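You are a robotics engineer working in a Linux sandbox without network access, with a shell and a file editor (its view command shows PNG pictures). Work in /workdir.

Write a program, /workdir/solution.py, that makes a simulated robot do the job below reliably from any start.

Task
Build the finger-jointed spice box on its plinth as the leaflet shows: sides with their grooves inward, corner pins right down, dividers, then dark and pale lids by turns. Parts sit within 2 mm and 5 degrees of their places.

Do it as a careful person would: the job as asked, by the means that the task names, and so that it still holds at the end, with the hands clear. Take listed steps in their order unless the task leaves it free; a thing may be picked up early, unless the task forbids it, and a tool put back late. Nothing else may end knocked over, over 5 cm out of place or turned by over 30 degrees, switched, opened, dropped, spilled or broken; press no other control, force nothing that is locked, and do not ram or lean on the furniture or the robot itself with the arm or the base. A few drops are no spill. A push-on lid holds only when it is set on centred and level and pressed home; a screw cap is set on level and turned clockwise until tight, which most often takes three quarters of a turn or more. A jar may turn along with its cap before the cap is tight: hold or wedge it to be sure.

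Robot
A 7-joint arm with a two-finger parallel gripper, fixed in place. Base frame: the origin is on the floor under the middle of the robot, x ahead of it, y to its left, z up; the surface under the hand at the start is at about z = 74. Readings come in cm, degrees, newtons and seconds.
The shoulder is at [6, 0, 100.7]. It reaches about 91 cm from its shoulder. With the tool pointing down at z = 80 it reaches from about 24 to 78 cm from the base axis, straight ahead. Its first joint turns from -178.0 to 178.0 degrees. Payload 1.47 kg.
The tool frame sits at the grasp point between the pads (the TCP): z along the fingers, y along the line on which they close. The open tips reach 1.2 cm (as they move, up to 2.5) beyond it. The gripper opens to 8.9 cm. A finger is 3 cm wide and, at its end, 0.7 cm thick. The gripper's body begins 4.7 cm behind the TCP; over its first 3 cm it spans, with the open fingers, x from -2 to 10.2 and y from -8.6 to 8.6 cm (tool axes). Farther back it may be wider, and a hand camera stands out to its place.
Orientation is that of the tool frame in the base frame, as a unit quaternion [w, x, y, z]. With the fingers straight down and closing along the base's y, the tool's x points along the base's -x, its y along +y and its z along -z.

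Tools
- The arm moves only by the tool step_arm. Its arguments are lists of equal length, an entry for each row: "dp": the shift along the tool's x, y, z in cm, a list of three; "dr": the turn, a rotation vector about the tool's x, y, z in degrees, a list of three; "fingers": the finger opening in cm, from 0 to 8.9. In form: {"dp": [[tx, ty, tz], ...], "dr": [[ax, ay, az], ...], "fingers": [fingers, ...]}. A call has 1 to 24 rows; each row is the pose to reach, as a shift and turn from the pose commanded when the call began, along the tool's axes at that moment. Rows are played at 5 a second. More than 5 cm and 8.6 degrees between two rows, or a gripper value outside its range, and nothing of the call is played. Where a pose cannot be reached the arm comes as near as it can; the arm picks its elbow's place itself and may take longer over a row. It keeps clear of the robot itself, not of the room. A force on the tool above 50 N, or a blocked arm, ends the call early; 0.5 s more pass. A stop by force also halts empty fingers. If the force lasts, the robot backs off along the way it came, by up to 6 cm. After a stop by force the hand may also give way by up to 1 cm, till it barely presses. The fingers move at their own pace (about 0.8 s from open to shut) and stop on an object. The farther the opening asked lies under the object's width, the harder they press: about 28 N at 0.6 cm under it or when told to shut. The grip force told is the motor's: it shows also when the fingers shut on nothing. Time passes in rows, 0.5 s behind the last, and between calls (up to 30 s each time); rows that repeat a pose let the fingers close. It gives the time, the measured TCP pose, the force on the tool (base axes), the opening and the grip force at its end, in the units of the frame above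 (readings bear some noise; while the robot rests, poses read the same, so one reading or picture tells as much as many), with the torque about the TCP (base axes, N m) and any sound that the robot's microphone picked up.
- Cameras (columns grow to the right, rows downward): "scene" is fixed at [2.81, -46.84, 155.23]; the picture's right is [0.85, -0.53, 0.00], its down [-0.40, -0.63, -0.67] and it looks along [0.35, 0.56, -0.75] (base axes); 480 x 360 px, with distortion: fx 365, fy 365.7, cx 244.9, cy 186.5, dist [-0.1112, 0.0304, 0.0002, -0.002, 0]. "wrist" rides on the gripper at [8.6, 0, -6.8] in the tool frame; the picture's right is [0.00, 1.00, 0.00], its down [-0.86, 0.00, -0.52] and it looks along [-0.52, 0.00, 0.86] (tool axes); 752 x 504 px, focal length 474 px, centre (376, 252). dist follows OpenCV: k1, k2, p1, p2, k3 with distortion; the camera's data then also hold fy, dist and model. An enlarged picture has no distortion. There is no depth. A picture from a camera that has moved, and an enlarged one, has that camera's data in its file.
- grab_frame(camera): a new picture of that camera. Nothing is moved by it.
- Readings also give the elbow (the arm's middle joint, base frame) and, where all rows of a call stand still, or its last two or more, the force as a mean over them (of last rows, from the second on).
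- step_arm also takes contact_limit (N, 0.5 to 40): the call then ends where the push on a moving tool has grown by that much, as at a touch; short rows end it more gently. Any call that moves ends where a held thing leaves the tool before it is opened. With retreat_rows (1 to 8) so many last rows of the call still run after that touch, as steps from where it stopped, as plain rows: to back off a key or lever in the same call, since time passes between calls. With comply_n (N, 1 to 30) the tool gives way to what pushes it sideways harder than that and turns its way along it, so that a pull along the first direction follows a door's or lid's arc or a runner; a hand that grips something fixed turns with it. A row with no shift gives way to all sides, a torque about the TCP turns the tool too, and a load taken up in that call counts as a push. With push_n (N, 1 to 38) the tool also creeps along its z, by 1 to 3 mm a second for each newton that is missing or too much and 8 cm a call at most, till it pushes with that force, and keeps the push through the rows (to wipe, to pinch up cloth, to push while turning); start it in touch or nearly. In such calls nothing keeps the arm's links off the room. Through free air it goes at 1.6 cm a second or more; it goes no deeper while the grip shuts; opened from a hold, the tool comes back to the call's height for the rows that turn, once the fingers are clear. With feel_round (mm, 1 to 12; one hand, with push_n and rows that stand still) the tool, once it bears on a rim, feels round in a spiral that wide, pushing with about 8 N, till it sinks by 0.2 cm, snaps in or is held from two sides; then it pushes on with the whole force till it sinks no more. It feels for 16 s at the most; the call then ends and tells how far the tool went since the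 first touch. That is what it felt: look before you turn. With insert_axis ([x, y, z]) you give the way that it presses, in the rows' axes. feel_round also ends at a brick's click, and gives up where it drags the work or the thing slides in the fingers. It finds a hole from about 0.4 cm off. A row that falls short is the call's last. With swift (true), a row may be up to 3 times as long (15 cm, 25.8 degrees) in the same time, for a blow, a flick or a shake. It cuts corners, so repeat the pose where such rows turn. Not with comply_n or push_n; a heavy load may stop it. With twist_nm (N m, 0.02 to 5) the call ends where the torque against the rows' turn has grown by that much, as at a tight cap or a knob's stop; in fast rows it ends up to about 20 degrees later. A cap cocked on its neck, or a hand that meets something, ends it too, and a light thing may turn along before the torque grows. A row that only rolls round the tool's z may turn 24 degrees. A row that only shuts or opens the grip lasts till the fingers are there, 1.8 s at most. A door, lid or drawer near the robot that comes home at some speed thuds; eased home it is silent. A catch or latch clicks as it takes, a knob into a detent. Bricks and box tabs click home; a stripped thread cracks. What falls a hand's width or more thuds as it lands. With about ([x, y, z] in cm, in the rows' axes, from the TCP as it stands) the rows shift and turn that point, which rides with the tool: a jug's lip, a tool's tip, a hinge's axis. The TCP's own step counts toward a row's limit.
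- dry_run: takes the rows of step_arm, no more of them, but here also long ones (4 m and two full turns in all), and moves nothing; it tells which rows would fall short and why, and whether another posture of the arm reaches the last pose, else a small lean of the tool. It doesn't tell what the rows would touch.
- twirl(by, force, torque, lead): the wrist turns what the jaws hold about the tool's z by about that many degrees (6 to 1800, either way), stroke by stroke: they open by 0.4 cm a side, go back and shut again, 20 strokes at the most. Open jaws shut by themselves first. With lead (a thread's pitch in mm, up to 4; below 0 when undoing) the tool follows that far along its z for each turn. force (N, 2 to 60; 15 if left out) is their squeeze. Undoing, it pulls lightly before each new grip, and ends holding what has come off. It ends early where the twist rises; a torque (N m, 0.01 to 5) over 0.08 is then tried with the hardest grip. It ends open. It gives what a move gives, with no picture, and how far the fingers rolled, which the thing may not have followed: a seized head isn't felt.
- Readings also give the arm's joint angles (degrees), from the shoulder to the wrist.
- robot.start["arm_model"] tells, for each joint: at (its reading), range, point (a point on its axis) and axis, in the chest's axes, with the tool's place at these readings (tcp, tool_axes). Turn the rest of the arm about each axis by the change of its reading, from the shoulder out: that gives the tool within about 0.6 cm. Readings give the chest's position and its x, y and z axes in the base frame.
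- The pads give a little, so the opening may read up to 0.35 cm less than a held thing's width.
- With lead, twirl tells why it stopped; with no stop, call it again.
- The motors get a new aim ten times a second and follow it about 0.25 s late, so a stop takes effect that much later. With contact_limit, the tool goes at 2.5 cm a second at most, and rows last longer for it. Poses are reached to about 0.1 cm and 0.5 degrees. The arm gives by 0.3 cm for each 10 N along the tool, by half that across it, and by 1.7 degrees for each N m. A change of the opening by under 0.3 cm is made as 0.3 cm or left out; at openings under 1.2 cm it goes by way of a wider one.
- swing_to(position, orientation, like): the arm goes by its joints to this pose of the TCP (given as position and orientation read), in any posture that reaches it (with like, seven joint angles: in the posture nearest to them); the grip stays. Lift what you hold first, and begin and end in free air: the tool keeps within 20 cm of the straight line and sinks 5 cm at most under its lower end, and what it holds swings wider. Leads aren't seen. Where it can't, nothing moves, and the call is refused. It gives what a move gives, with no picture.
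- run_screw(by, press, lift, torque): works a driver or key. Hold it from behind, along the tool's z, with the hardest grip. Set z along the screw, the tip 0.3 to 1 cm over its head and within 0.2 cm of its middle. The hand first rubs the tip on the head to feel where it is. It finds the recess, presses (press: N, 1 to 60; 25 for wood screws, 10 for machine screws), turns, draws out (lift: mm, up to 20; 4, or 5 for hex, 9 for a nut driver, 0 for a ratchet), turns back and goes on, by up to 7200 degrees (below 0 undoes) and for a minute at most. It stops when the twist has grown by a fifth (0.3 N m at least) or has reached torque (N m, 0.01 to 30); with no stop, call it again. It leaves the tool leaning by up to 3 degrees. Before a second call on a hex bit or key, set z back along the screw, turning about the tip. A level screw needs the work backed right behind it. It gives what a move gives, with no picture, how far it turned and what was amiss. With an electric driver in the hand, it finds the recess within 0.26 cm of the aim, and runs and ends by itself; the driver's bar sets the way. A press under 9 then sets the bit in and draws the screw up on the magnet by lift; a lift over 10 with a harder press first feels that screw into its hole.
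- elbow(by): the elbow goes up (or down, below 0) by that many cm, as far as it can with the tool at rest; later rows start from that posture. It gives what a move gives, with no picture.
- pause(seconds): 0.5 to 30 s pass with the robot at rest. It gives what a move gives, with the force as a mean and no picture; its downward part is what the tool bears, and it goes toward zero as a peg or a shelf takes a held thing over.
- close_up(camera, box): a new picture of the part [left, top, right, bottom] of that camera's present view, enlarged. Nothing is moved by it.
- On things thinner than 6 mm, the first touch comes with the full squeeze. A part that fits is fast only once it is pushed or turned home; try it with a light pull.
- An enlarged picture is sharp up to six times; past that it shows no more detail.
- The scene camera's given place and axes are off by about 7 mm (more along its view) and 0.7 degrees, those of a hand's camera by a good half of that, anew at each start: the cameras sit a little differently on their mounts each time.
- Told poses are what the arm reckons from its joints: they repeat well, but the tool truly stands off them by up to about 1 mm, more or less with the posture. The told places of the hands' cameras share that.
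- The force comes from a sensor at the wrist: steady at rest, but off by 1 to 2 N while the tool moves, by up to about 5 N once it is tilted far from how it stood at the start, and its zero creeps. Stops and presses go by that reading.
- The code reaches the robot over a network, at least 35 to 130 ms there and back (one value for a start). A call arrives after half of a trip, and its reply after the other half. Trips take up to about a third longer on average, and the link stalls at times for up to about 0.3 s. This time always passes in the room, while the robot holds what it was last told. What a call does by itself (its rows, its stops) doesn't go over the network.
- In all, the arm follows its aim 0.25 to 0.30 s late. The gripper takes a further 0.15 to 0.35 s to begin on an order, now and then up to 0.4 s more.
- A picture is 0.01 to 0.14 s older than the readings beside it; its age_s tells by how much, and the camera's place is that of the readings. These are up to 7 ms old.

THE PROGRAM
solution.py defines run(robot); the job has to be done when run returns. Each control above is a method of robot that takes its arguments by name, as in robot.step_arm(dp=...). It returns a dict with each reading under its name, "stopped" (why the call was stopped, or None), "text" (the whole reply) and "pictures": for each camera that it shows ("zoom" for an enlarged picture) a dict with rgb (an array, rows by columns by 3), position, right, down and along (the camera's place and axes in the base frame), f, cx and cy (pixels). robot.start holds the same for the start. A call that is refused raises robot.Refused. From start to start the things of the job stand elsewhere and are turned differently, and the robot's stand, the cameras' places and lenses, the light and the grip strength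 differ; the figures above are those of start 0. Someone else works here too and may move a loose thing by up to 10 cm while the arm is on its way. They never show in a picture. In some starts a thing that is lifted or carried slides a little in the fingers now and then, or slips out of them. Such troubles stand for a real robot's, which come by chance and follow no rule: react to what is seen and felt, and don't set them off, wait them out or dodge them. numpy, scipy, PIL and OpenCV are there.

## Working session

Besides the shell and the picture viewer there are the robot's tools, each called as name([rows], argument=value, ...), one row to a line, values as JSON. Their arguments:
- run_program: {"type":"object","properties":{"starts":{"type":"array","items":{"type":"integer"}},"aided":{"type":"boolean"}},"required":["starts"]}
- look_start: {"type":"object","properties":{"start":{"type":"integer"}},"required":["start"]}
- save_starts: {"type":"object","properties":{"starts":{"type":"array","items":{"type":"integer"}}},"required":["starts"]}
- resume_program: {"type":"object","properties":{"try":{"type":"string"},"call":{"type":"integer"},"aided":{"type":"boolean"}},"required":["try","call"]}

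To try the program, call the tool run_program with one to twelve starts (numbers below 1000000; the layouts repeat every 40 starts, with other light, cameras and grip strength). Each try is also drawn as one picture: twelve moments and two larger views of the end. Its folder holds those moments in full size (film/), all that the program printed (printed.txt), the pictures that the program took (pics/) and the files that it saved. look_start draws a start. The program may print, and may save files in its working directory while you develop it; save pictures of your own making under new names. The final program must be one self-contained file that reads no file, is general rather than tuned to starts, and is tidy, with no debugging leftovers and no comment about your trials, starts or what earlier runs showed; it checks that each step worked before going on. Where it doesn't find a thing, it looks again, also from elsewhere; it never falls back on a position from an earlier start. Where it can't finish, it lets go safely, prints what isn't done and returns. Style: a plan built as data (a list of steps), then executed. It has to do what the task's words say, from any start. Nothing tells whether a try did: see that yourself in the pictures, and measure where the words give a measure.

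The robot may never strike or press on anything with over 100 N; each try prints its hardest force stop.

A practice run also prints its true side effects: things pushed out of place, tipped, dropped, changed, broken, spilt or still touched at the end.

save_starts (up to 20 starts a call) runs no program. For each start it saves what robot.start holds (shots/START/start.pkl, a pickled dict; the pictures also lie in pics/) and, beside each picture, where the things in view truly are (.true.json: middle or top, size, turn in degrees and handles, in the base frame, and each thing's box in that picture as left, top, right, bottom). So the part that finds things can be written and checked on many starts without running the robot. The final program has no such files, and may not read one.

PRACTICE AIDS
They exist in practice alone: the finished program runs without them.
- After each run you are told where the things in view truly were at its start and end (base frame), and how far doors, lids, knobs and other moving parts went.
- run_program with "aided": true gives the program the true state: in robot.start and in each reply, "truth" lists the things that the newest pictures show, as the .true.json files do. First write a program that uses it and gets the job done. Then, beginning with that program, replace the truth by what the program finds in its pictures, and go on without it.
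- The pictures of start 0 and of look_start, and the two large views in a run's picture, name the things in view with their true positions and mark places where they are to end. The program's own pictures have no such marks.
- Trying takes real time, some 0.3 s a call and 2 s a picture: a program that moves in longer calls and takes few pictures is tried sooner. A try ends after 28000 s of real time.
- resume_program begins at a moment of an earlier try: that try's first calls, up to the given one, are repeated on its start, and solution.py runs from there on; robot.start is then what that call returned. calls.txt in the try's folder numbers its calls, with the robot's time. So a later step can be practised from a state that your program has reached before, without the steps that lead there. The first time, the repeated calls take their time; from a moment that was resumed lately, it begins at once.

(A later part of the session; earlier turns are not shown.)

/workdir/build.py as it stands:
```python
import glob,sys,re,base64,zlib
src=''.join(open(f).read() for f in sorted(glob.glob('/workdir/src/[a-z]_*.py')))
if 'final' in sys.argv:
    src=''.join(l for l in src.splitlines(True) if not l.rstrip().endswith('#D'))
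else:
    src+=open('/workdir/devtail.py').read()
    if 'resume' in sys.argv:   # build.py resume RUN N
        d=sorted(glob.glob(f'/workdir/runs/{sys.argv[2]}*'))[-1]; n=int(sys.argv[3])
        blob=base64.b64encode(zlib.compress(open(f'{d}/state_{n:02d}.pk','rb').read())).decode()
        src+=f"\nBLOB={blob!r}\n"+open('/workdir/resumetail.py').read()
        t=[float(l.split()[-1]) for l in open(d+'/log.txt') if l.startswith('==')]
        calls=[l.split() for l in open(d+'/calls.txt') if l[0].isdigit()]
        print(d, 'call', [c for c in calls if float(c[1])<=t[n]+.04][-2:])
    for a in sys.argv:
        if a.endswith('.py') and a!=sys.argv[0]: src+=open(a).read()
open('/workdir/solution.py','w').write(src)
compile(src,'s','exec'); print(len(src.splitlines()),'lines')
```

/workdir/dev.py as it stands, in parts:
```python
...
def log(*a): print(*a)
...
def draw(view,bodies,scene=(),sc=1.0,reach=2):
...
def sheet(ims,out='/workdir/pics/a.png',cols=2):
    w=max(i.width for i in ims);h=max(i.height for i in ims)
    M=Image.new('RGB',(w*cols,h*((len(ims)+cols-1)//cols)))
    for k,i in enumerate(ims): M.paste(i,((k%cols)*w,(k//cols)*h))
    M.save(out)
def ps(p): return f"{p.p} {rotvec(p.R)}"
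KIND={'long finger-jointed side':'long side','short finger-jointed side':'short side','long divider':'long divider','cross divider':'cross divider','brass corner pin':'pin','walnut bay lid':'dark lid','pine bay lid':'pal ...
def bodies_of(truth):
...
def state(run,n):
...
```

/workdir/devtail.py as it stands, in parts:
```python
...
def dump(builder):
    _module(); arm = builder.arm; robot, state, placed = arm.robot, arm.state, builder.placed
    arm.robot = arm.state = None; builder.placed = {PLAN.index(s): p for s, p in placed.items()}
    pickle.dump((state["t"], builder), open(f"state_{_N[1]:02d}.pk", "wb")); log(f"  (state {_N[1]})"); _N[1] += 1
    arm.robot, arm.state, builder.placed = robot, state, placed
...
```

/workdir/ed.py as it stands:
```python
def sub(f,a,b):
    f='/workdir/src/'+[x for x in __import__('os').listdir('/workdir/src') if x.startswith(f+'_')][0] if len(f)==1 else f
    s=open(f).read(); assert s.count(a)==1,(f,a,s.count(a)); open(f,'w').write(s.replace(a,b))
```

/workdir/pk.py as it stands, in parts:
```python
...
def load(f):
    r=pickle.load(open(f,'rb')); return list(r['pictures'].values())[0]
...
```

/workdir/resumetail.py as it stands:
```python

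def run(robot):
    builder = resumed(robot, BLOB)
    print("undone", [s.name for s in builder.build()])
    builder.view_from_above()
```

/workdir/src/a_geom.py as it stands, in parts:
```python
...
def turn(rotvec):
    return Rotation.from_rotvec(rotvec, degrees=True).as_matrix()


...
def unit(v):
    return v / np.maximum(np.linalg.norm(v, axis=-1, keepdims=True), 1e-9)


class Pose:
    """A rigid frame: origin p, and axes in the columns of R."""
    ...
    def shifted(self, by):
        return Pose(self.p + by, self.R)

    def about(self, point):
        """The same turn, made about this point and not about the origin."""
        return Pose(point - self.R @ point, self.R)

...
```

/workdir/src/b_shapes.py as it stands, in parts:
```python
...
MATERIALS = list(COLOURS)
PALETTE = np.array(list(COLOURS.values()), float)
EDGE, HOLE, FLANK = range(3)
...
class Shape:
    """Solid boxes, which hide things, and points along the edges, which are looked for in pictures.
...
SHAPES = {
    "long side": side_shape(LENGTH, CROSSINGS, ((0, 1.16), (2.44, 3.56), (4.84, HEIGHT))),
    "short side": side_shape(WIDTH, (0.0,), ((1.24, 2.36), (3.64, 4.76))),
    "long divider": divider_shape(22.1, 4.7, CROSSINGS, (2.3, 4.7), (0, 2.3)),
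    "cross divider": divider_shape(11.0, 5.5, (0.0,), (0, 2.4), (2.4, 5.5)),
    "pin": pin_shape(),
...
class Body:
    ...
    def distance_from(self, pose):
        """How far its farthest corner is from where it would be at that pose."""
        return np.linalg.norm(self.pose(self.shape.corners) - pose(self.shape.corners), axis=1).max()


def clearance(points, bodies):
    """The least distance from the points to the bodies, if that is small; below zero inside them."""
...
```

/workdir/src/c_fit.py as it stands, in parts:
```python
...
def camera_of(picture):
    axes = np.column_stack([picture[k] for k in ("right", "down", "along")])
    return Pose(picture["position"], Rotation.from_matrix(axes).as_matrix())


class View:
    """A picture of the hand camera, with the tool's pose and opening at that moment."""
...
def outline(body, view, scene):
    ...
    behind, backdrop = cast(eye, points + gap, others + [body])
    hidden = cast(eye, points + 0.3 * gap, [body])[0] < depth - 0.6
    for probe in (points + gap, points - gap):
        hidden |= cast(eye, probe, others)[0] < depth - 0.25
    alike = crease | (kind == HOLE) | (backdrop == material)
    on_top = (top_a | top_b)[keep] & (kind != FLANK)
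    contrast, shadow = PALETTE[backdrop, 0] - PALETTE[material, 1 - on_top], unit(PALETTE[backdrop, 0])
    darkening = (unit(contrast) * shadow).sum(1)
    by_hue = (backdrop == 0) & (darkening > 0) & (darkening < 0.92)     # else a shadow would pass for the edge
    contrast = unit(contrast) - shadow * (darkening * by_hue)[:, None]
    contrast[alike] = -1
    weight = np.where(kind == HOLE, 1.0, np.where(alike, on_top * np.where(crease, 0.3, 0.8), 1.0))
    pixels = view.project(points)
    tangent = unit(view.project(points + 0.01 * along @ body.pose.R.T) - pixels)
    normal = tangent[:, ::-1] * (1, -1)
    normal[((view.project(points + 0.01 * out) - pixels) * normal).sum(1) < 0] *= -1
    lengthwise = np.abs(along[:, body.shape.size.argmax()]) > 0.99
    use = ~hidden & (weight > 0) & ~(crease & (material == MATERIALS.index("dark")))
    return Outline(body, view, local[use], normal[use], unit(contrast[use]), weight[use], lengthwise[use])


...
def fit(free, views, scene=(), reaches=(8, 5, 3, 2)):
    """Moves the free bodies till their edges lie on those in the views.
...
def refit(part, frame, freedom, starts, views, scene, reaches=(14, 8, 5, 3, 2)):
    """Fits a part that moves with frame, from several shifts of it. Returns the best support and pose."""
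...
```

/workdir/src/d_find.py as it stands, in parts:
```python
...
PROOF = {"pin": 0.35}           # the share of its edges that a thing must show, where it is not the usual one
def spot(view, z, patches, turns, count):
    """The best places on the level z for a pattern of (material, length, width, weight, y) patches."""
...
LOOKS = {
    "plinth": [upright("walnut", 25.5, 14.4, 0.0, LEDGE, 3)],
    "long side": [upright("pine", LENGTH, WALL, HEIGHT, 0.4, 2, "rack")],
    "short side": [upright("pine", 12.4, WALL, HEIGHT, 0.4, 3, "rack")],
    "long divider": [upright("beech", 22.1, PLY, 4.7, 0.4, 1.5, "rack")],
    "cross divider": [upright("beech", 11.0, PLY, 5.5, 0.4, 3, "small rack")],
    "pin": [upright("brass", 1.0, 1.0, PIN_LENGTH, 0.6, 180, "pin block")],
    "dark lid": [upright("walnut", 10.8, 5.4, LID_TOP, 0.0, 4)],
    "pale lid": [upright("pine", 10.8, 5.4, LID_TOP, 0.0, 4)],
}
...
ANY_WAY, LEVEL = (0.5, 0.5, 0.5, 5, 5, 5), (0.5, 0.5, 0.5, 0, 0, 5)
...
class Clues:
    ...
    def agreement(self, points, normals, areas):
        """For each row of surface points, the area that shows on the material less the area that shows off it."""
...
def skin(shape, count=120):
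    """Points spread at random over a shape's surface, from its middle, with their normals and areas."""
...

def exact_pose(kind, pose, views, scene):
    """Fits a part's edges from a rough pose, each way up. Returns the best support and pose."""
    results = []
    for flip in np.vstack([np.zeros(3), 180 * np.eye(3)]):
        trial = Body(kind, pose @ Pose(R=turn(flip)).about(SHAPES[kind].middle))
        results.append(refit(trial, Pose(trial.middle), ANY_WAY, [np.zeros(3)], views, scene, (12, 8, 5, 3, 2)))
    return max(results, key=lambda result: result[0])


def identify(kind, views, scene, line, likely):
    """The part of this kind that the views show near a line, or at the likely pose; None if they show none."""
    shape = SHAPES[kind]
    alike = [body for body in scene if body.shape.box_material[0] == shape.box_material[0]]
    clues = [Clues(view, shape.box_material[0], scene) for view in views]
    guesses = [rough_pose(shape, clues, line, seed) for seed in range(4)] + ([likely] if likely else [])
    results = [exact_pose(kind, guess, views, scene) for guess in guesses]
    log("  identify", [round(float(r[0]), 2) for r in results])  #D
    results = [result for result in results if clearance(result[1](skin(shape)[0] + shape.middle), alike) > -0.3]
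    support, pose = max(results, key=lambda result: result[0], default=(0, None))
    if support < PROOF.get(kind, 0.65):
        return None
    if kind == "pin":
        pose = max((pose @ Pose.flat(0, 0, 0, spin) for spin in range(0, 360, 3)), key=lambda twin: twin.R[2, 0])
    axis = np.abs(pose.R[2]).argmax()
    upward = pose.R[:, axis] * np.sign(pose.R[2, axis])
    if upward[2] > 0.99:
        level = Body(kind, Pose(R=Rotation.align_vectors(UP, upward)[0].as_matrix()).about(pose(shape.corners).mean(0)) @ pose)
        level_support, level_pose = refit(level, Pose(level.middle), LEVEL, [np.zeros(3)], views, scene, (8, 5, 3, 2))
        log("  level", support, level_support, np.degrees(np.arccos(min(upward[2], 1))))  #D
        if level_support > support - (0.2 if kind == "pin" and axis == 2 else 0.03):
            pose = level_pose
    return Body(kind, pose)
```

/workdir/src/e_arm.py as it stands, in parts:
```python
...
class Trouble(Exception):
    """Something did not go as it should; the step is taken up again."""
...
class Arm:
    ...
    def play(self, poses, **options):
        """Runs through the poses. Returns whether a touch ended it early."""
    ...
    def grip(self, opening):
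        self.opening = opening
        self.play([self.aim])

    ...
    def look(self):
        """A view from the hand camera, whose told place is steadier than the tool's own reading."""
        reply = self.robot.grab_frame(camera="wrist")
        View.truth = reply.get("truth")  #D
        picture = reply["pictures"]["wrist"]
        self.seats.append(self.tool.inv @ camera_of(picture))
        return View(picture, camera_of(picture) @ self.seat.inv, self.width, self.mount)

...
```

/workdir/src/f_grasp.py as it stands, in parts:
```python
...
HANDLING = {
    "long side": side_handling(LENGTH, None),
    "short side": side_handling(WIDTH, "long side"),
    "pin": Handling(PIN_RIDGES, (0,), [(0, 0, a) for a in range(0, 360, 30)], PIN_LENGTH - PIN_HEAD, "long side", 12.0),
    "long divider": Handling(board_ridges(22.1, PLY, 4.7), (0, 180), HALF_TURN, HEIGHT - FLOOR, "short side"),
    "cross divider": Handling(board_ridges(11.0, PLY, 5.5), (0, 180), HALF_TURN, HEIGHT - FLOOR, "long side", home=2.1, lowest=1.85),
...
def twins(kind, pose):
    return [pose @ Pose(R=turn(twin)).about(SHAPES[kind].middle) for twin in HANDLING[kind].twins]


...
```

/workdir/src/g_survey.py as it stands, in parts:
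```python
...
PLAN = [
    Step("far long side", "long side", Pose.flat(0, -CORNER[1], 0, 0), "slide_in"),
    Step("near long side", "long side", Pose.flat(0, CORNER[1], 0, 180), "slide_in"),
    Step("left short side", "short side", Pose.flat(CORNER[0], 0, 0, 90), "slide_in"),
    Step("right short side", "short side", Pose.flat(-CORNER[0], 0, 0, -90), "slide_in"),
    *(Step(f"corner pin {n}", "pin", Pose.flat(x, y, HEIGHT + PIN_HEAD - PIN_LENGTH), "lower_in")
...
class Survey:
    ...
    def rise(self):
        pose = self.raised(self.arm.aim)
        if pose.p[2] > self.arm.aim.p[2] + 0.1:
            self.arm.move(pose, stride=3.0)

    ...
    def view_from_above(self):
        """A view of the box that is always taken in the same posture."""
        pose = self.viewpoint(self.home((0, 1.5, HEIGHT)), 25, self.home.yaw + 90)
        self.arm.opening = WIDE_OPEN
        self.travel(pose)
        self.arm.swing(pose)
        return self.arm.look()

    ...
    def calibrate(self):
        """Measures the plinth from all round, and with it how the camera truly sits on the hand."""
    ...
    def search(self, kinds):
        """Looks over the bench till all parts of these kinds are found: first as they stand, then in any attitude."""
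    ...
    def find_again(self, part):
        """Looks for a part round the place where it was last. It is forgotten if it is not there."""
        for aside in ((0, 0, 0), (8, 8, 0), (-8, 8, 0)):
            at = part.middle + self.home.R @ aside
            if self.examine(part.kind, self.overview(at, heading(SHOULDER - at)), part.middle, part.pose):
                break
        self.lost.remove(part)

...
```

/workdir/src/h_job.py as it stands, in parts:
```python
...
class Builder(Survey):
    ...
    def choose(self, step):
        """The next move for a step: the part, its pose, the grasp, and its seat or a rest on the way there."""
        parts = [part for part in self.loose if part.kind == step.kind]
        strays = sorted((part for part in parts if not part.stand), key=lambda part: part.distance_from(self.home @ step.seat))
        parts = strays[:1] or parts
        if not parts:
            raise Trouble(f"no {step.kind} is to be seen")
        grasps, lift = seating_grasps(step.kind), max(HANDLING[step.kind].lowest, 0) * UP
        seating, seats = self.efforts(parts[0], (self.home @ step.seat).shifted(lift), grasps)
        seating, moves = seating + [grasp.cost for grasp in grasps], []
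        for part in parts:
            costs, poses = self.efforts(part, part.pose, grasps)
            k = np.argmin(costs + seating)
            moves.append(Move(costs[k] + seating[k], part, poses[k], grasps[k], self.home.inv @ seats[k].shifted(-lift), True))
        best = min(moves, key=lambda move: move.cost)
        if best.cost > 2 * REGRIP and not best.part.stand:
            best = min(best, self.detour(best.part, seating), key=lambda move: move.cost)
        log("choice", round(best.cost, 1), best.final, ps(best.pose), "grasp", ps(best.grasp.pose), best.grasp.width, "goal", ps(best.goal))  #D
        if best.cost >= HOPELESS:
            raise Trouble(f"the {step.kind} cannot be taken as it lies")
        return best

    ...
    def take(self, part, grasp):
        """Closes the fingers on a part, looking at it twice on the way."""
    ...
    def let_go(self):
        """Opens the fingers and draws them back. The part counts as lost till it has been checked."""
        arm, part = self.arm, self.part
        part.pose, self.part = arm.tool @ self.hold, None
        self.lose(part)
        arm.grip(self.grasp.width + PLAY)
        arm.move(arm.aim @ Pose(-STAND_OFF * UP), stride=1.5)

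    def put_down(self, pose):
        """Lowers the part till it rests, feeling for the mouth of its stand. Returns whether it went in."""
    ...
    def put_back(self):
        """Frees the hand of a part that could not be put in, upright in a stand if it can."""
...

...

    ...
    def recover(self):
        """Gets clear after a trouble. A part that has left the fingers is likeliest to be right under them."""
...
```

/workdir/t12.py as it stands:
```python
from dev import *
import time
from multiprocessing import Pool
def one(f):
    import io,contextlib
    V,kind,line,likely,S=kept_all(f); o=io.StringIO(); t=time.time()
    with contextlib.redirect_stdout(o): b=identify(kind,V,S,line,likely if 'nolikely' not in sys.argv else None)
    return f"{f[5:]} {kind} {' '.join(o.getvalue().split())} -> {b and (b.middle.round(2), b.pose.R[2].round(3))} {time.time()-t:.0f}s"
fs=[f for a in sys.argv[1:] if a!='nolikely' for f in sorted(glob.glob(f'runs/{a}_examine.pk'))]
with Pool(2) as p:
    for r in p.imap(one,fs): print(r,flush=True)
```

View /workdir/pics/a.png

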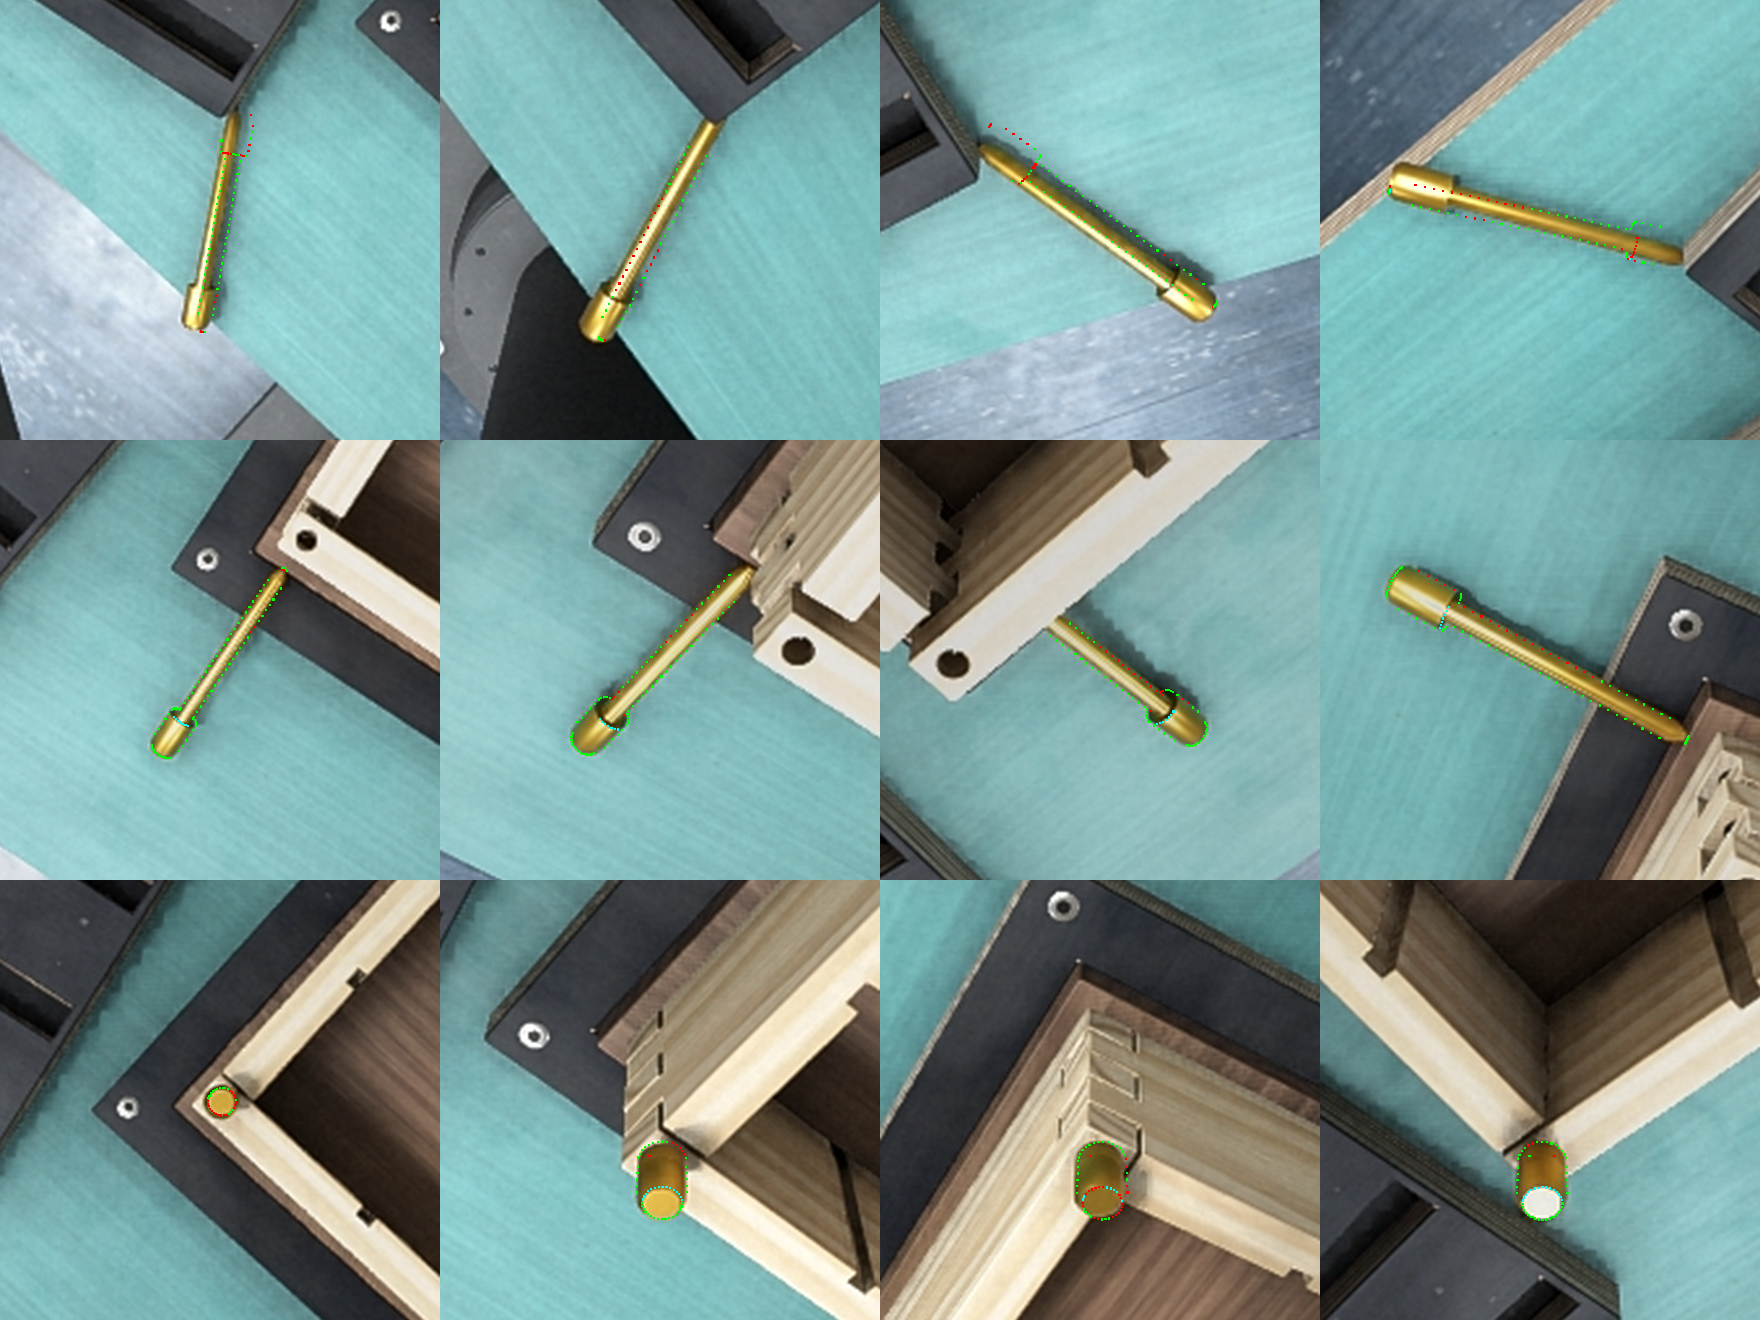

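```bash
cd /workdir && python3 - <<'E'
from ed import sub
sub('c','(darkening > 0) & (darkening < 0.92)     #','(darkening > 0) & (material != DARK)     #')
sub('c','''(material == MATERIALS.index("dark"))''','''(material == DARK)''')
sub('b','PALETTE = np.array','DARK = MATERIALS.index("dark")\nPALETTE = np.array')
s=open('src/d_find.py').read()
a=s.index('def exact_pose'); b=s.index('def identify')
s=s[:a]+'''def exact_poses(kind, pose, views, scene):
    """Fits a part's edges from a rough pose, each way up. Yields the support and the pose."""
    for flip in np.vstack([np.zeros(3), 180 * np.eye(3)]):
        trial = Body(kind, pose @ Pose(R=turn(flip)).about(SHAPES[kind].middle))
        yield refit(trial, Pose(trial.middle), ANY_WAY, [np.zeros(3)], views, scene, (12, 8, 5, 3, 2))


'''+s[b:]
a=s.index('    results = [exact_pose('); b=s.index('    if support < PROOF')
s=s[:a]+'''    points, normals, areas = skin(shape, 400)

    def merit(result):
        support, pose = result
        placed = pose(points + shape.middle)
        filled = sum(clue.agreement(placed, normals @ pose.R.T, areas) for clue in clues) / (len(clues) * areas.sum() / 4)
        return support + filled / 2 - 2 * (clearance(placed, alike) < -0.3)

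    results = [result for guess in guesses for result in exact_poses(kind, guess, views, scene)]
    log("  identify", [(round(float(r[0]), 2), round(float(merit(r) - r[0]), 2)) for r in (max(results[k:k + 4], key=merit) for k in range(0, len(results), 4))])  #D
    support, pose = max(results, key=merit)
'''+s[b:].replace('if support < PROOF.get(kind, 0.65):','if support < 0.6 or merit((support, pose)) < 0.7:')
open('src/d_find.py','w').write(s)
E
export OMP_NUM_THREADS=1 OPENBLAS_NUM_THREADS=1; python3 t12.py '016_start4/v029' '016_start4/v030' '016_start4/v031' '016_start4/v051' '016_start4/v078' '016_start4/v1*' '016_start5/*'
```

```text
016_start4/v029_examine.pk short side identify [(0.97, 0.34), (0.43, 0.28), (0.52, 0.31), (0.97, 0.34), (0.97, 0.34)] level 0.9710035346032835 0.9703958450051814 0.37811006735836483 -> (array([31.3 , 49.85, 77.28]), array([ 0., -0.,  1.])) 13s
016_start4/v030_examine.pk short side identify [(0.98, 0.34), (0.43, 0.28), (0.98, 0.34), (0.43, 0.29), (0.98, 0.34)] level 0.9765597664347819 0.9750040994979692 0.30155354745809615 -> (array([31.3 , 49.84, 77.28]), array([0., 0., 1.])) 14s
016_start4/v031_examine.pk short side identify [(0.13, -0.01), (0.23, -0.05), (0.15, -0.03), (0.16, -0.02), (0.98, 0.34)] level 0.9823231687356785 0.9774845906458098 0.25720702876681933 -> (array([31.3 , 49.79, 77.19]), array([0., 0., 1.])) 12s
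016_start4/v051_examine.pk pin identify [(0.76, 0.13), (0.86, 0.13), (0.8, 0.13), (0.79, 0.13), (0.78, 0.13)] level 0.8595694472272313 0.7448267790262171 3.7437123232759433 -> (array([40.84, 31.79, 79.55]), array([0., 0., 1.])) 13s
016_start4/v078_examine.pk pin identify [(0.81, 0.12), (0.8, 0.12), (0.73, 0.13), (0.8, 0.12), (0.79, 0.12)] level 0.8082120582120582 0.7425327715355805 2.979270764235941 -> (array([40.89, 31.79, 79.56]), array([ 0., -0.,  1.])) 12s
016_start4/v110_examine.pk pin identify [(0.82, 0.43), (0.85, 0.47), (0.84, 0.44), (0.84, 0.43), (0.33, -0.04)] level 0.8473791376824225 0.7809835774952054 0.8827301647598796 -> (array([27.93, 34.17, 74.34]), array([ 1.   , -0.005,  0.015])) 11s
016_start5/v037_examine.pk pin identify [(0.8, 0.14), (0.81, 0.13), (0.84, 0.13), (0.88, 0.13), (0.84, 0.14)] level 0.8795967190704034 0.832689606741573 2.2791805499788493 -> (array([17.09, 54.8 , 79.41]), array([ 0., -0.,  1.])) 12s
016_start5/v044_examine.pk pin identify [(0.78, 0.13), (0.8, 0.14), (0.78, 0.14), (0.78, 0.13), (0.77, 0.13)] level 0.8000227842333104 0.7545507858315741 2.064051706260065 -> (array([17.11, 54.95, 79.41]), array([0., 0., 1.])) 12s
016_start5/v050_examine.pk pin identify [(0.85, 0.38), (0.84, 0.38), (0.85, 0.39), (0.85, 0.37), (0.51, -0.05)] -> (array([13.27, 51.02, 75.13]), array([ 0.975,  0.025, -0.223])) 11s
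```

```bash
cd /workdir && cat > droptest.py <<'E'

def _truth(b, kind):
    t = View.truth or []
    name = {"pin": "pin", "dark lid": "walnut bay", "pale lid": "pine bay", "long side": "long finger", "short side": "short finger"}.get(kind, kind)
    return [(x["centre"], x.get("yaw"), x.get("tilt")) for x in t if name in x["name"]]

def run(robot):
    b = Builder(robot); b.calibrate(); b.search(HANDLING); arm = b.arm
    rng = np.random.default_rng(int(abs(b.home.p.sum()) * 1000))
    kinds = KINDS if "KINDS" in globals() else ["cross divider", "pin", "long divider", str(rng.choice(["long side", "short side"])), str(rng.choice(["dark lid", "pale lid"]))]
    for kind in kinds:
        step = next(s for s in PLAN if s.kind == kind); b.tried.clear()
        log("== DROP", kind, arm.state["t"]); dump(b)
        try:
            move = b.choose(step); move.part.pose = move.pose; stand = move.part.stand
            b.take(move.part, move.grasp); b.rise()
            way = unit((b.home.p - arm.aim.p) * (1, 1, 0)); far = rng.uniform(1.5, 6) if "lid" not in kind else rng.uniform(4, 12)
            arm.move(arm.aim.shifted(way * far * 0.3))
            arm.opening = move.grasp.width + 1.0
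            arm.play([arm.aim.shifted(way * far * k / 4) for k in range(1, 6)])
            arm.grip(0.0); b.recover()
        except Trouble as t:
            log("TROUBLE in drop", t); b.recover()
        for n in range(5):
            log("== try", n, kind, arm.state["t"]); dump(b)
            try:
                if b.part: b.put_back()
                while b.lost: b.find_again(b.lost[0])
                log("  truth", _truth(b, kind))
                if not any(p.kind == kind and not p.stand for p in b.loose): print(kind, "NOT FOUND"); log("NOT FOUND"); break
                move = b.choose(step); part = move.part
                if move.final and n and part.pose.R[2, 2] > 0.99 or move.final and min(part.distance_from(t) for t in twins(kind, stand.pose)) < 0.5:
                    print(kind, "recovered after", n, "moves"); part.stand = stand; break
                part.pose = move.pose; b.tried += [move.pose @ move.grasp.pose]
                b.take(part, move.grasp)
                if move.final: b.put_back(); continue
                if not b.put_down(move.goal): raise Trouble("not into its stand")
                b.let_go()
            except Trouble as t:
                log("TROUBLE", t); print(kind, t)
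                with suppress(Trouble): b.recover()
                if "as it lies" in str(t): break
        else:
            print(kind, "NOT recovered")
        with suppress(Trouble):
            if b.part: b.put_back()
        b.lost.clear()
        for p in b.loose: p.stand = p.stand or Body("mat", p.pose)
    b.view_from_above()
E
python3 build.py droptest.py
```

```text
1648 lines
```

run_program(starts=[1,5,6,7], aided=true)

```text
start 1: the program ran to its end; ended at 810 s after 416 calls; force stops 0; side effects: none; picture: runs/017_start1/film.png
truly, at the start (base frame, cm): long finger-jointed side middle [42.5, 51.5, 77.4], turned 84.0 degrees; short finger-jointed side middle [31.2, 52.6, 77.4], turned 84.0 degrees; long finger-jointed side middle [48.2, 50.9, 77.4], turned 84.0 degrees; short finger-jointed side middle [36.9, 52.0, 77.4], turned 84.0 degrees; long divider middle [53.7, 50.4, 76.7], turned -96.0 degrees; cross divider middle [29.1, -4.9, 77.1], turned -91.0 degrees; cross divider middle [33.9, -4.9, 77.1], turned -91.0 degrees; cross divider middle [38.7, -5.0, 77.1], turned -91.0 degrees; brass corner pin middle [34.4, -16.5, 78.8], turned -91.0 degrees; brass corner pin middle [39.2, -16.6, 78.8], turned -91.0 degrees; brass corner pin middle [34.3, -21.3, 78.8], turned -91.0 degrees; brass corner pin middle [39.1, -21.4, 78.8], turned -91.0 degrees; walnut bay lid middle [68.6, 1.0, 75.6], turned -105.0 degrees; pine bay lid middle [52.5, -5.7, 75.6], turned -93.0 degrees; walnut bay lid middle [49.1, -26.1, 75.6], turned 138.0 degrees; pine bay lid middle [70.7, -17.0, 75.6], turned -118.0 degrees
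truly, at the end (base frame, cm): long finger-jointed side middle [42.5, 51.5, 77.4], turned 84.0 degrees; short finger-jointed side middle [31.2, 52.6, 77.4], turned 84.0 degrees; long finger-jointed side middle [48.2, 50.9, 77.4], turned 84.0 degrees; short finger-jointed side middle [36.9, 52.0, 77.4], turned 84.0 degrees; long divider middle [53.0, 48.0, 78.1], turned -96.0 degrees; cross divider middle [29.1, -4.9, 77.1], turned -91.0 degrees; cross divider middle [33.9, -4.6, 77.1], turned -91.0 degrees; cross divider middle [38.8, -5.0, 77.2], turned -91.0 degrees; brass corner pin middle [39.2, -16.6, 78.8], turned -91.0 degrees; brass corner pin middle [34.3, -21.3, 78.8], turned -91.0 degrees; brass corner pin middle [39.1, -21.4, 78.8], turned -91.0 degrees; walnut bay lid middle [68.6, 1.0, 75.6], turned -105.0 degrees; pine bay lid middle [52.5, -5.7, 75.6], turned -93.0 degrees; walnut bay lid middle [49.0, -22.2, 75.6], turned 133.0 degrees; pine bay lid middle [70.7, -17.0, 75.6], turned -118.0 degrees; walnut plinth middle [46.8, 20.3, 75.8], turned -90.0 degrees
cross divider recovered after 1 moves
pin the fingers met something at the pin
pin the fingers met something at the pin
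pin the fingers met something at the pin
pin the fingers met something at the pin
pin the fingers met something at the pin
pin NOT recovered
long divider recovered after 1 moves
short side recovered after 1 moves
dark lid the dark lid cannot be taken as it lies

start 5: the program crashed; ended at 110 s after 38 calls; force stops 0; side effects: none; picture: runs/017_start5/film.png
truly, at the start (base frame, cm): long finger-jointed side middle [3.8, 70.8, 77.4], turned 128.0 degrees; short finger-jointed side middle [-5.2, 63.8, 77.4], turned 128.0 degrees; long finger-jointed side middle [8.3, 74.3, 77.4], turned 128.0 degrees; short finger-jointed side middle [-0.7, 67.3, 77.4], turned 128.0 degrees; long divider middle [12.7, 77.6, 76.7], turned -52.0 degrees; cross divider middle [38.0, 22.3, 77.1], turned -35.0 degrees; cross divider middle [40.8, 26.2, 77.1], turned -35.0 degrees; cross divider middle [43.5, 30.2, 77.1], turned -35.0 degrees; brass corner pin middle [42.5, 11.5, 78.8], turned -44.0 degrees; brass corner pin middle [46.0, 8.2, 78.8], turned -44.0 degrees; walnut bay lid middle [55.6, 48.6, 75.6], turned -62.0 degrees; pine bay lid middle [50.3, 37.6, 75.6], turned 124.0 degrees; walnut bay lid middle [64.3, 30.4, 75.6], turned -40.0 degrees; pine bay lid middle [73.5, 45.0, 75.6], turned 157.0 degrees; walnut plinth middle [29.4, 50.9, 75.8], turned -45.0 degrees; small slotted board middle [40.8, 26.2, 74.9], turned -35.0 degrees
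truly, at the end (base frame, cm): long finger-jointed side middle [3.8, 70.8, 77.4], turned 128.0 degrees; short finger-jointed side middle [-5.2, 63.8, 77.4], turned 128.0 degrees; long finger-jointed side middle [8.3, 74.3, 77.4], turned 128.0 degrees; short finger-jointed side middle [-0.7, 67.3, 77.4], turned 128.0 degrees; long divider middle [12.7, 77.6, 76.7], turned -52.0 degrees; cross divider middle [38.0, 22.3, 77.1], turned -35.0 degrees; cross divider middle [40.8, 26.2, 77.1], turned -35.0 degrees; cross divider middle [43.5, 30.2, 77.1], turned -35.0 degrees; walnut bay lid middle [55.6, 48.6, 75.6], turned -62.0 degrees; pine bay lid middle [50.3, 37.6, 75.6], turned 124.0 degrees; walnut bay lid middle [64.3, 30.4, 75.6], turned -40.0 degrees; pine bay lid middle [73.5, 45.0, 75.6], turned 157.0 degrees
Traceback (most recent call last):
  File "solution.py", line 1607, in run
    b = Builder(robot); b.calibrate(); b.search(HANDLING); arm = b.arm
                        ~~~~~~~~~~~^^
  File "solution.py", line 1165, in calibrate
    views = [self.find_plinth(), self.find_leaflet()]
             ~~~~~~~~~~~~~~~~^^
  File "solution.py", line 1152, in find_plinth
    raise Trouble("the plinth is nowhere to be seen")
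<run_path>.Trouble: the plinth is nowhere to be seen

start 6: the program ran to its end; ended at 601 s after 305 calls; force stops 0; side effects: none; picture: runs/017_start6/film.png
truly, at the start (base frame, cm): long finger-jointed side middle [40.9, 44.1, 77.4], turned 92.0 degrees; short finger-jointed side middle [29.5, 43.7, 77.4], turned 92.0 degrees; long finger-jointed side middle [46.6, 44.3, 77.4], turned 92.0 degrees; short finger-jointed side middle [35.2, 43.9, 77.4], turned 92.0 degrees; long divider middle [52.1, 44.5, 76.7], turned -88.0 degrees; cross divider middle [27.0, -13.6, 77.1], turned -90.0 degrees; cross divider middle [31.8, -13.6, 77.1], turned -90.0 degrees; cross divider middle [36.6, -13.6, 77.1], turned -90.0 degrees; brass corner pin middle [25.8, -25.6, 78.8], turned -90.0 degrees; brass corner pin middle [30.6, -25.7, 78.8], turned -90.0 degrees; brass corner pin middle [25.8, -30.4, 78.8], turned -90.0 degrees; brass corner pin middle [30.6, -30.5, 78.8], turned -90.0 degrees; walnut bay lid middle [57.6, -18.2, 75.6], turned -124.0 degrees; pine bay lid middle [46.2, -15.8, 75.6], turned -82.0 degrees; walnut bay lid middle [40.7, -29.1, 75.6], turned 132.0 degrees; pine bay lid middle [63.1, -32.2, 75.6], turned -137.0 degrees
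truly, at the end (base frame, cm): long finger-jointed side middle [40.9, 44.2, 77.4], turned 92.0 degrees; short finger-jointed side middle [29.5, 43.7, 77.4], turned 92.0 degrees; long finger-jointed side middle [46.6, 44.3, 77.4], turned 92.0 degrees; short finger-jointed side middle [35.2, 43.9, 77.4], turned 92.0 degrees; long divider middle [52.1, 44.6, 76.7], turned -88.0 degrees; cross divider middle [26.9, -13.6, 77.1], turned -90.0 degrees; cross divider middle [31.7, -13.6, 77.1], turned -90.0 degrees; cross divider middle [36.5, -13.7, 77.1], turned -90.0 degrees; brass corner pin middle [25.8, -25.6, 78.8], turned -90.0 degrees; brass corner pin middle [30.6, -25.7, 78.8], turned -90.0 degrees; brass corner pin middle [28.6, -17.9, 76.1], turned -174.0 degrees; brass corner pin middle [30.6, -30.5, 78.8], turned -90.0 degrees; walnut bay lid middle [57.6, -18.2, 75.6], turned -124.0 degrees; pine bay lid middle [44.3, -11.4, 75.6], turned -90.0 degrees; walnut bay lid middle [40.7, -29.1, 75.6], turned 132.0 degrees; pine bay lid middle [63.1, -32.2, 75.6], turned -137.0 degrees
cross divider recovered after 1 moves
pin the pin cannot be taken as it lies
long divider recovered after 1 moves
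long side recovered after 1 moves
pale lid the pale lid cannot be taken as it lies

start 7: the program crashed; ended at 31 s after 20 calls; force stops 0; side effects: none; picture: runs/017_start7/film.png
truly, at the start (base frame, cm): long finger-jointed side middle [45.6, 38.4, 77.4], turned 90.0 degrees; short finger-jointed side middle [34.2, 38.3, 77.4], turned 90.0 degrees; long finger-jointed side middle [51.3, 38.4, 77.4], turned 90.0 degrees; short finger-jointed side middle [39.9, 38.3, 77.4], turned 90.0 degrees; long divider middle [56.8, 38.5, 76.7], turned -90.0 degrees; cross divider middle [33.5, -17.7, 77.1], turned -92.0 degrees; cross divider middle [38.3, -17.9, 77.1], turned -92.0 degrees; cross divider middle [43.0, -18.0, 77.1], turned -92.0 degrees; brass corner pin middle [30.7, -32.4, 78.8], turned -95.0 degrees; brass corner pin middle [35.5, -32.8, 78.8], turned -95.0 degrees; brass corner pin middle [30.3, -37.1, 78.8], turned -95.0 degrees; brass corner pin middle [35.1, -37.5, 78.8], turned -95.0 degrees; walnut bay lid middle [69.3, -23.3, 75.6], turned 4.0 degrees; pine bay lid middle [57.1, -16.8, 75.6], turned -71.0 degrees; walnut bay lid middle [47.1, -35.4, 75.6], turned -101.0 degrees; pine bay lid middle [57.5, -31.8, 75.6], turned 76.0 degrees
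truly, at the end (base frame, cm): long finger-jointed side middle [45.6, 38.4, 77.4], turned 90.0 degrees; short finger-jointed side middle [34.2, 38.3, 77.4], turned 90.0 degrees; long finger-jointed side middle [51.3, 38.4, 77.4], turned 90.0 degrees; short finger-jointed side middle [39.9, 38.3, 77.4], turned 90.0 degrees; long divider middle [56.8, 38.5, 76.7], turned -90.0 degrees; cross divider middle [33.5, -17.7, 77.1], turned -92.0 degrees; cross divider middle [38.3, -17.9, 77.1], turned -92.0 degrees; cross divider middle [43.0, -18.0, 77.1], turned -92.0 degrees; brass corner pin middle [30.7, -32.4, 78.8], turned -95.0 degrees; brass corner pin middle [35.5, -32.8, 78.8], turned -95.0 degrees; brass corner pin middle [35.1, -37.5, 78.8], turned -95.0 degrees; walnut bay lid middle [69.3, -23.3, 75.6], turned 4.0 degrees; pine bay lid middle [57.1, -16.8, 75.6], turned -71.0 degrees; walnut bay lid middle [47.1, -35.4, 75.6], turned -101.0 degrees; pine bay lid middle [57.5, -31.8, 75.6], turned 76.0 degrees; walnut plinth middle [46.8, 5.2, 75.8], turned -90.0 degrees
Traceback (most recent call last):
  File "solution.py", line 1607, in run
    b = Builder(robot); b.calibrate(); b.search(HANDLING); arm = b.arm
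                        ~~~~~~~~~~~^^
  File "solution.py", line 1174, in calibrate
    raise Trouble("the plinth could not be measured")
<run_path>.Trouble: the plinth could not be measured
```

```bash
cd /workdir; cat runs/017_start5/log.txt runs/017_start7/log.txt | cut -c1-200; cat > t14.py <<'E'
from dev import *
def pic_view(f):
    j=json.load(open(f[:-4]+'.json')); j['rgb']=np.array(Image.open(f).convert('RGB')); j.setdefault('f',j.get('fx'))
    seat=Pose((8.6,0,-6.8),np.array([[0,1,0],[-.857,0,-.515],[-.515,0,.857]]).T)
    v=View(j,camera_of(j)@seat.inv,8.88,Body('mount',Pose(),Shape())); v.name=f[5:]; return v
if __name__=='__main__':
  ims=[]
  for r,ks in (('017_start5',(2,3,4)),('017_start7',(2,3,4))):
    fs=sorted(glob.glob(f'runs/{r}/pics/*wrist.png'))
    for k in ks:
        v=pic_view(fs[k]); look=LOOKS['plinth'][0]; B=[]
        for pose in spot(v,74+look.top,look.patches,np.arange(0,180,3),1):
            b=Body('plinth',pose); print(v.name,ps(pose),fit({b:(1,1,.1,0,0,3)},[v],(),(9,5,3,2))[b],ps(b.pose)); B.append(b)
        ims.append(draw(v,B,sc=.8))
  sheet(ims,cols=3)
E
python3 t14.py
```

```text
  swing [33.7, -42.8, 0.8, 140.2, 1.2, 51.7, -1.1] None [ 0.02 -0.   -0.06]
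  swing [0.0, -43.0, -0.1, 140.3, 0.2, 51.5, -0.3] None [-0.01 -0.05  0.01]
  swing [68.5, -42.5, 1.1, 139.9, 1.3, 51.9, -1.1] None [-0.01  0.03 -0.01]
  swing [102.7, -42.9, 1.9, 140.2, 1.7, 51.5, -1.2] None [-0.12 -0.04  0.04]
  swing [34.0, -42.7, 0.6, 140.1, 0.9, 51.7, -0.6] None [-0.01 -0.06  0.  ]
  swing [20.7, -19.1, -12.2, 122.9, -11.4, 45.6, 13.9] None [-0.06  0.08 -0.03]
calibrated [47.33  4.68 75.88] [-0.   0.  89.1] [-0.06 -0.07  1.12] [0.2 0.1 0.8] dict_values([np.float64(0.6749125170681658)])
017_start5/pics/006_wrist.png [31.275 49.429 76.2  ] [  0.   0. 135.] 0.6503719767476883 [31.041 50.103 76.225] [ -0.     -0.    135.259]
017_start5/pics/016_wrist.png [29.974 51.08  76.2  ] [  0.   0. 135.] 1.0 [29.736 51.18  77.068] [ -0.     -0.    135.135]
017_start7/pics/006_wrist.png [47.884  4.798 76.2  ] [ 0.  0. 90.] 0.8624297250332209 [47.46   4.65  76.967] [-0.    -0.    90.084]
017_start7/pics/011_wrist.png [46.866  4.65  76.2  ] [ 0.  0. 90.] 1.0 [46.985  4.508 76.931] [ 0.     0.    89.758]
017_start7/pics/013_wrist.png [47.162  4.417 76.2  ] [ 0.  0. 90.] 0.9659090909090909 [47.143  4.62  76.984] [-0.     0.    89.906]
```

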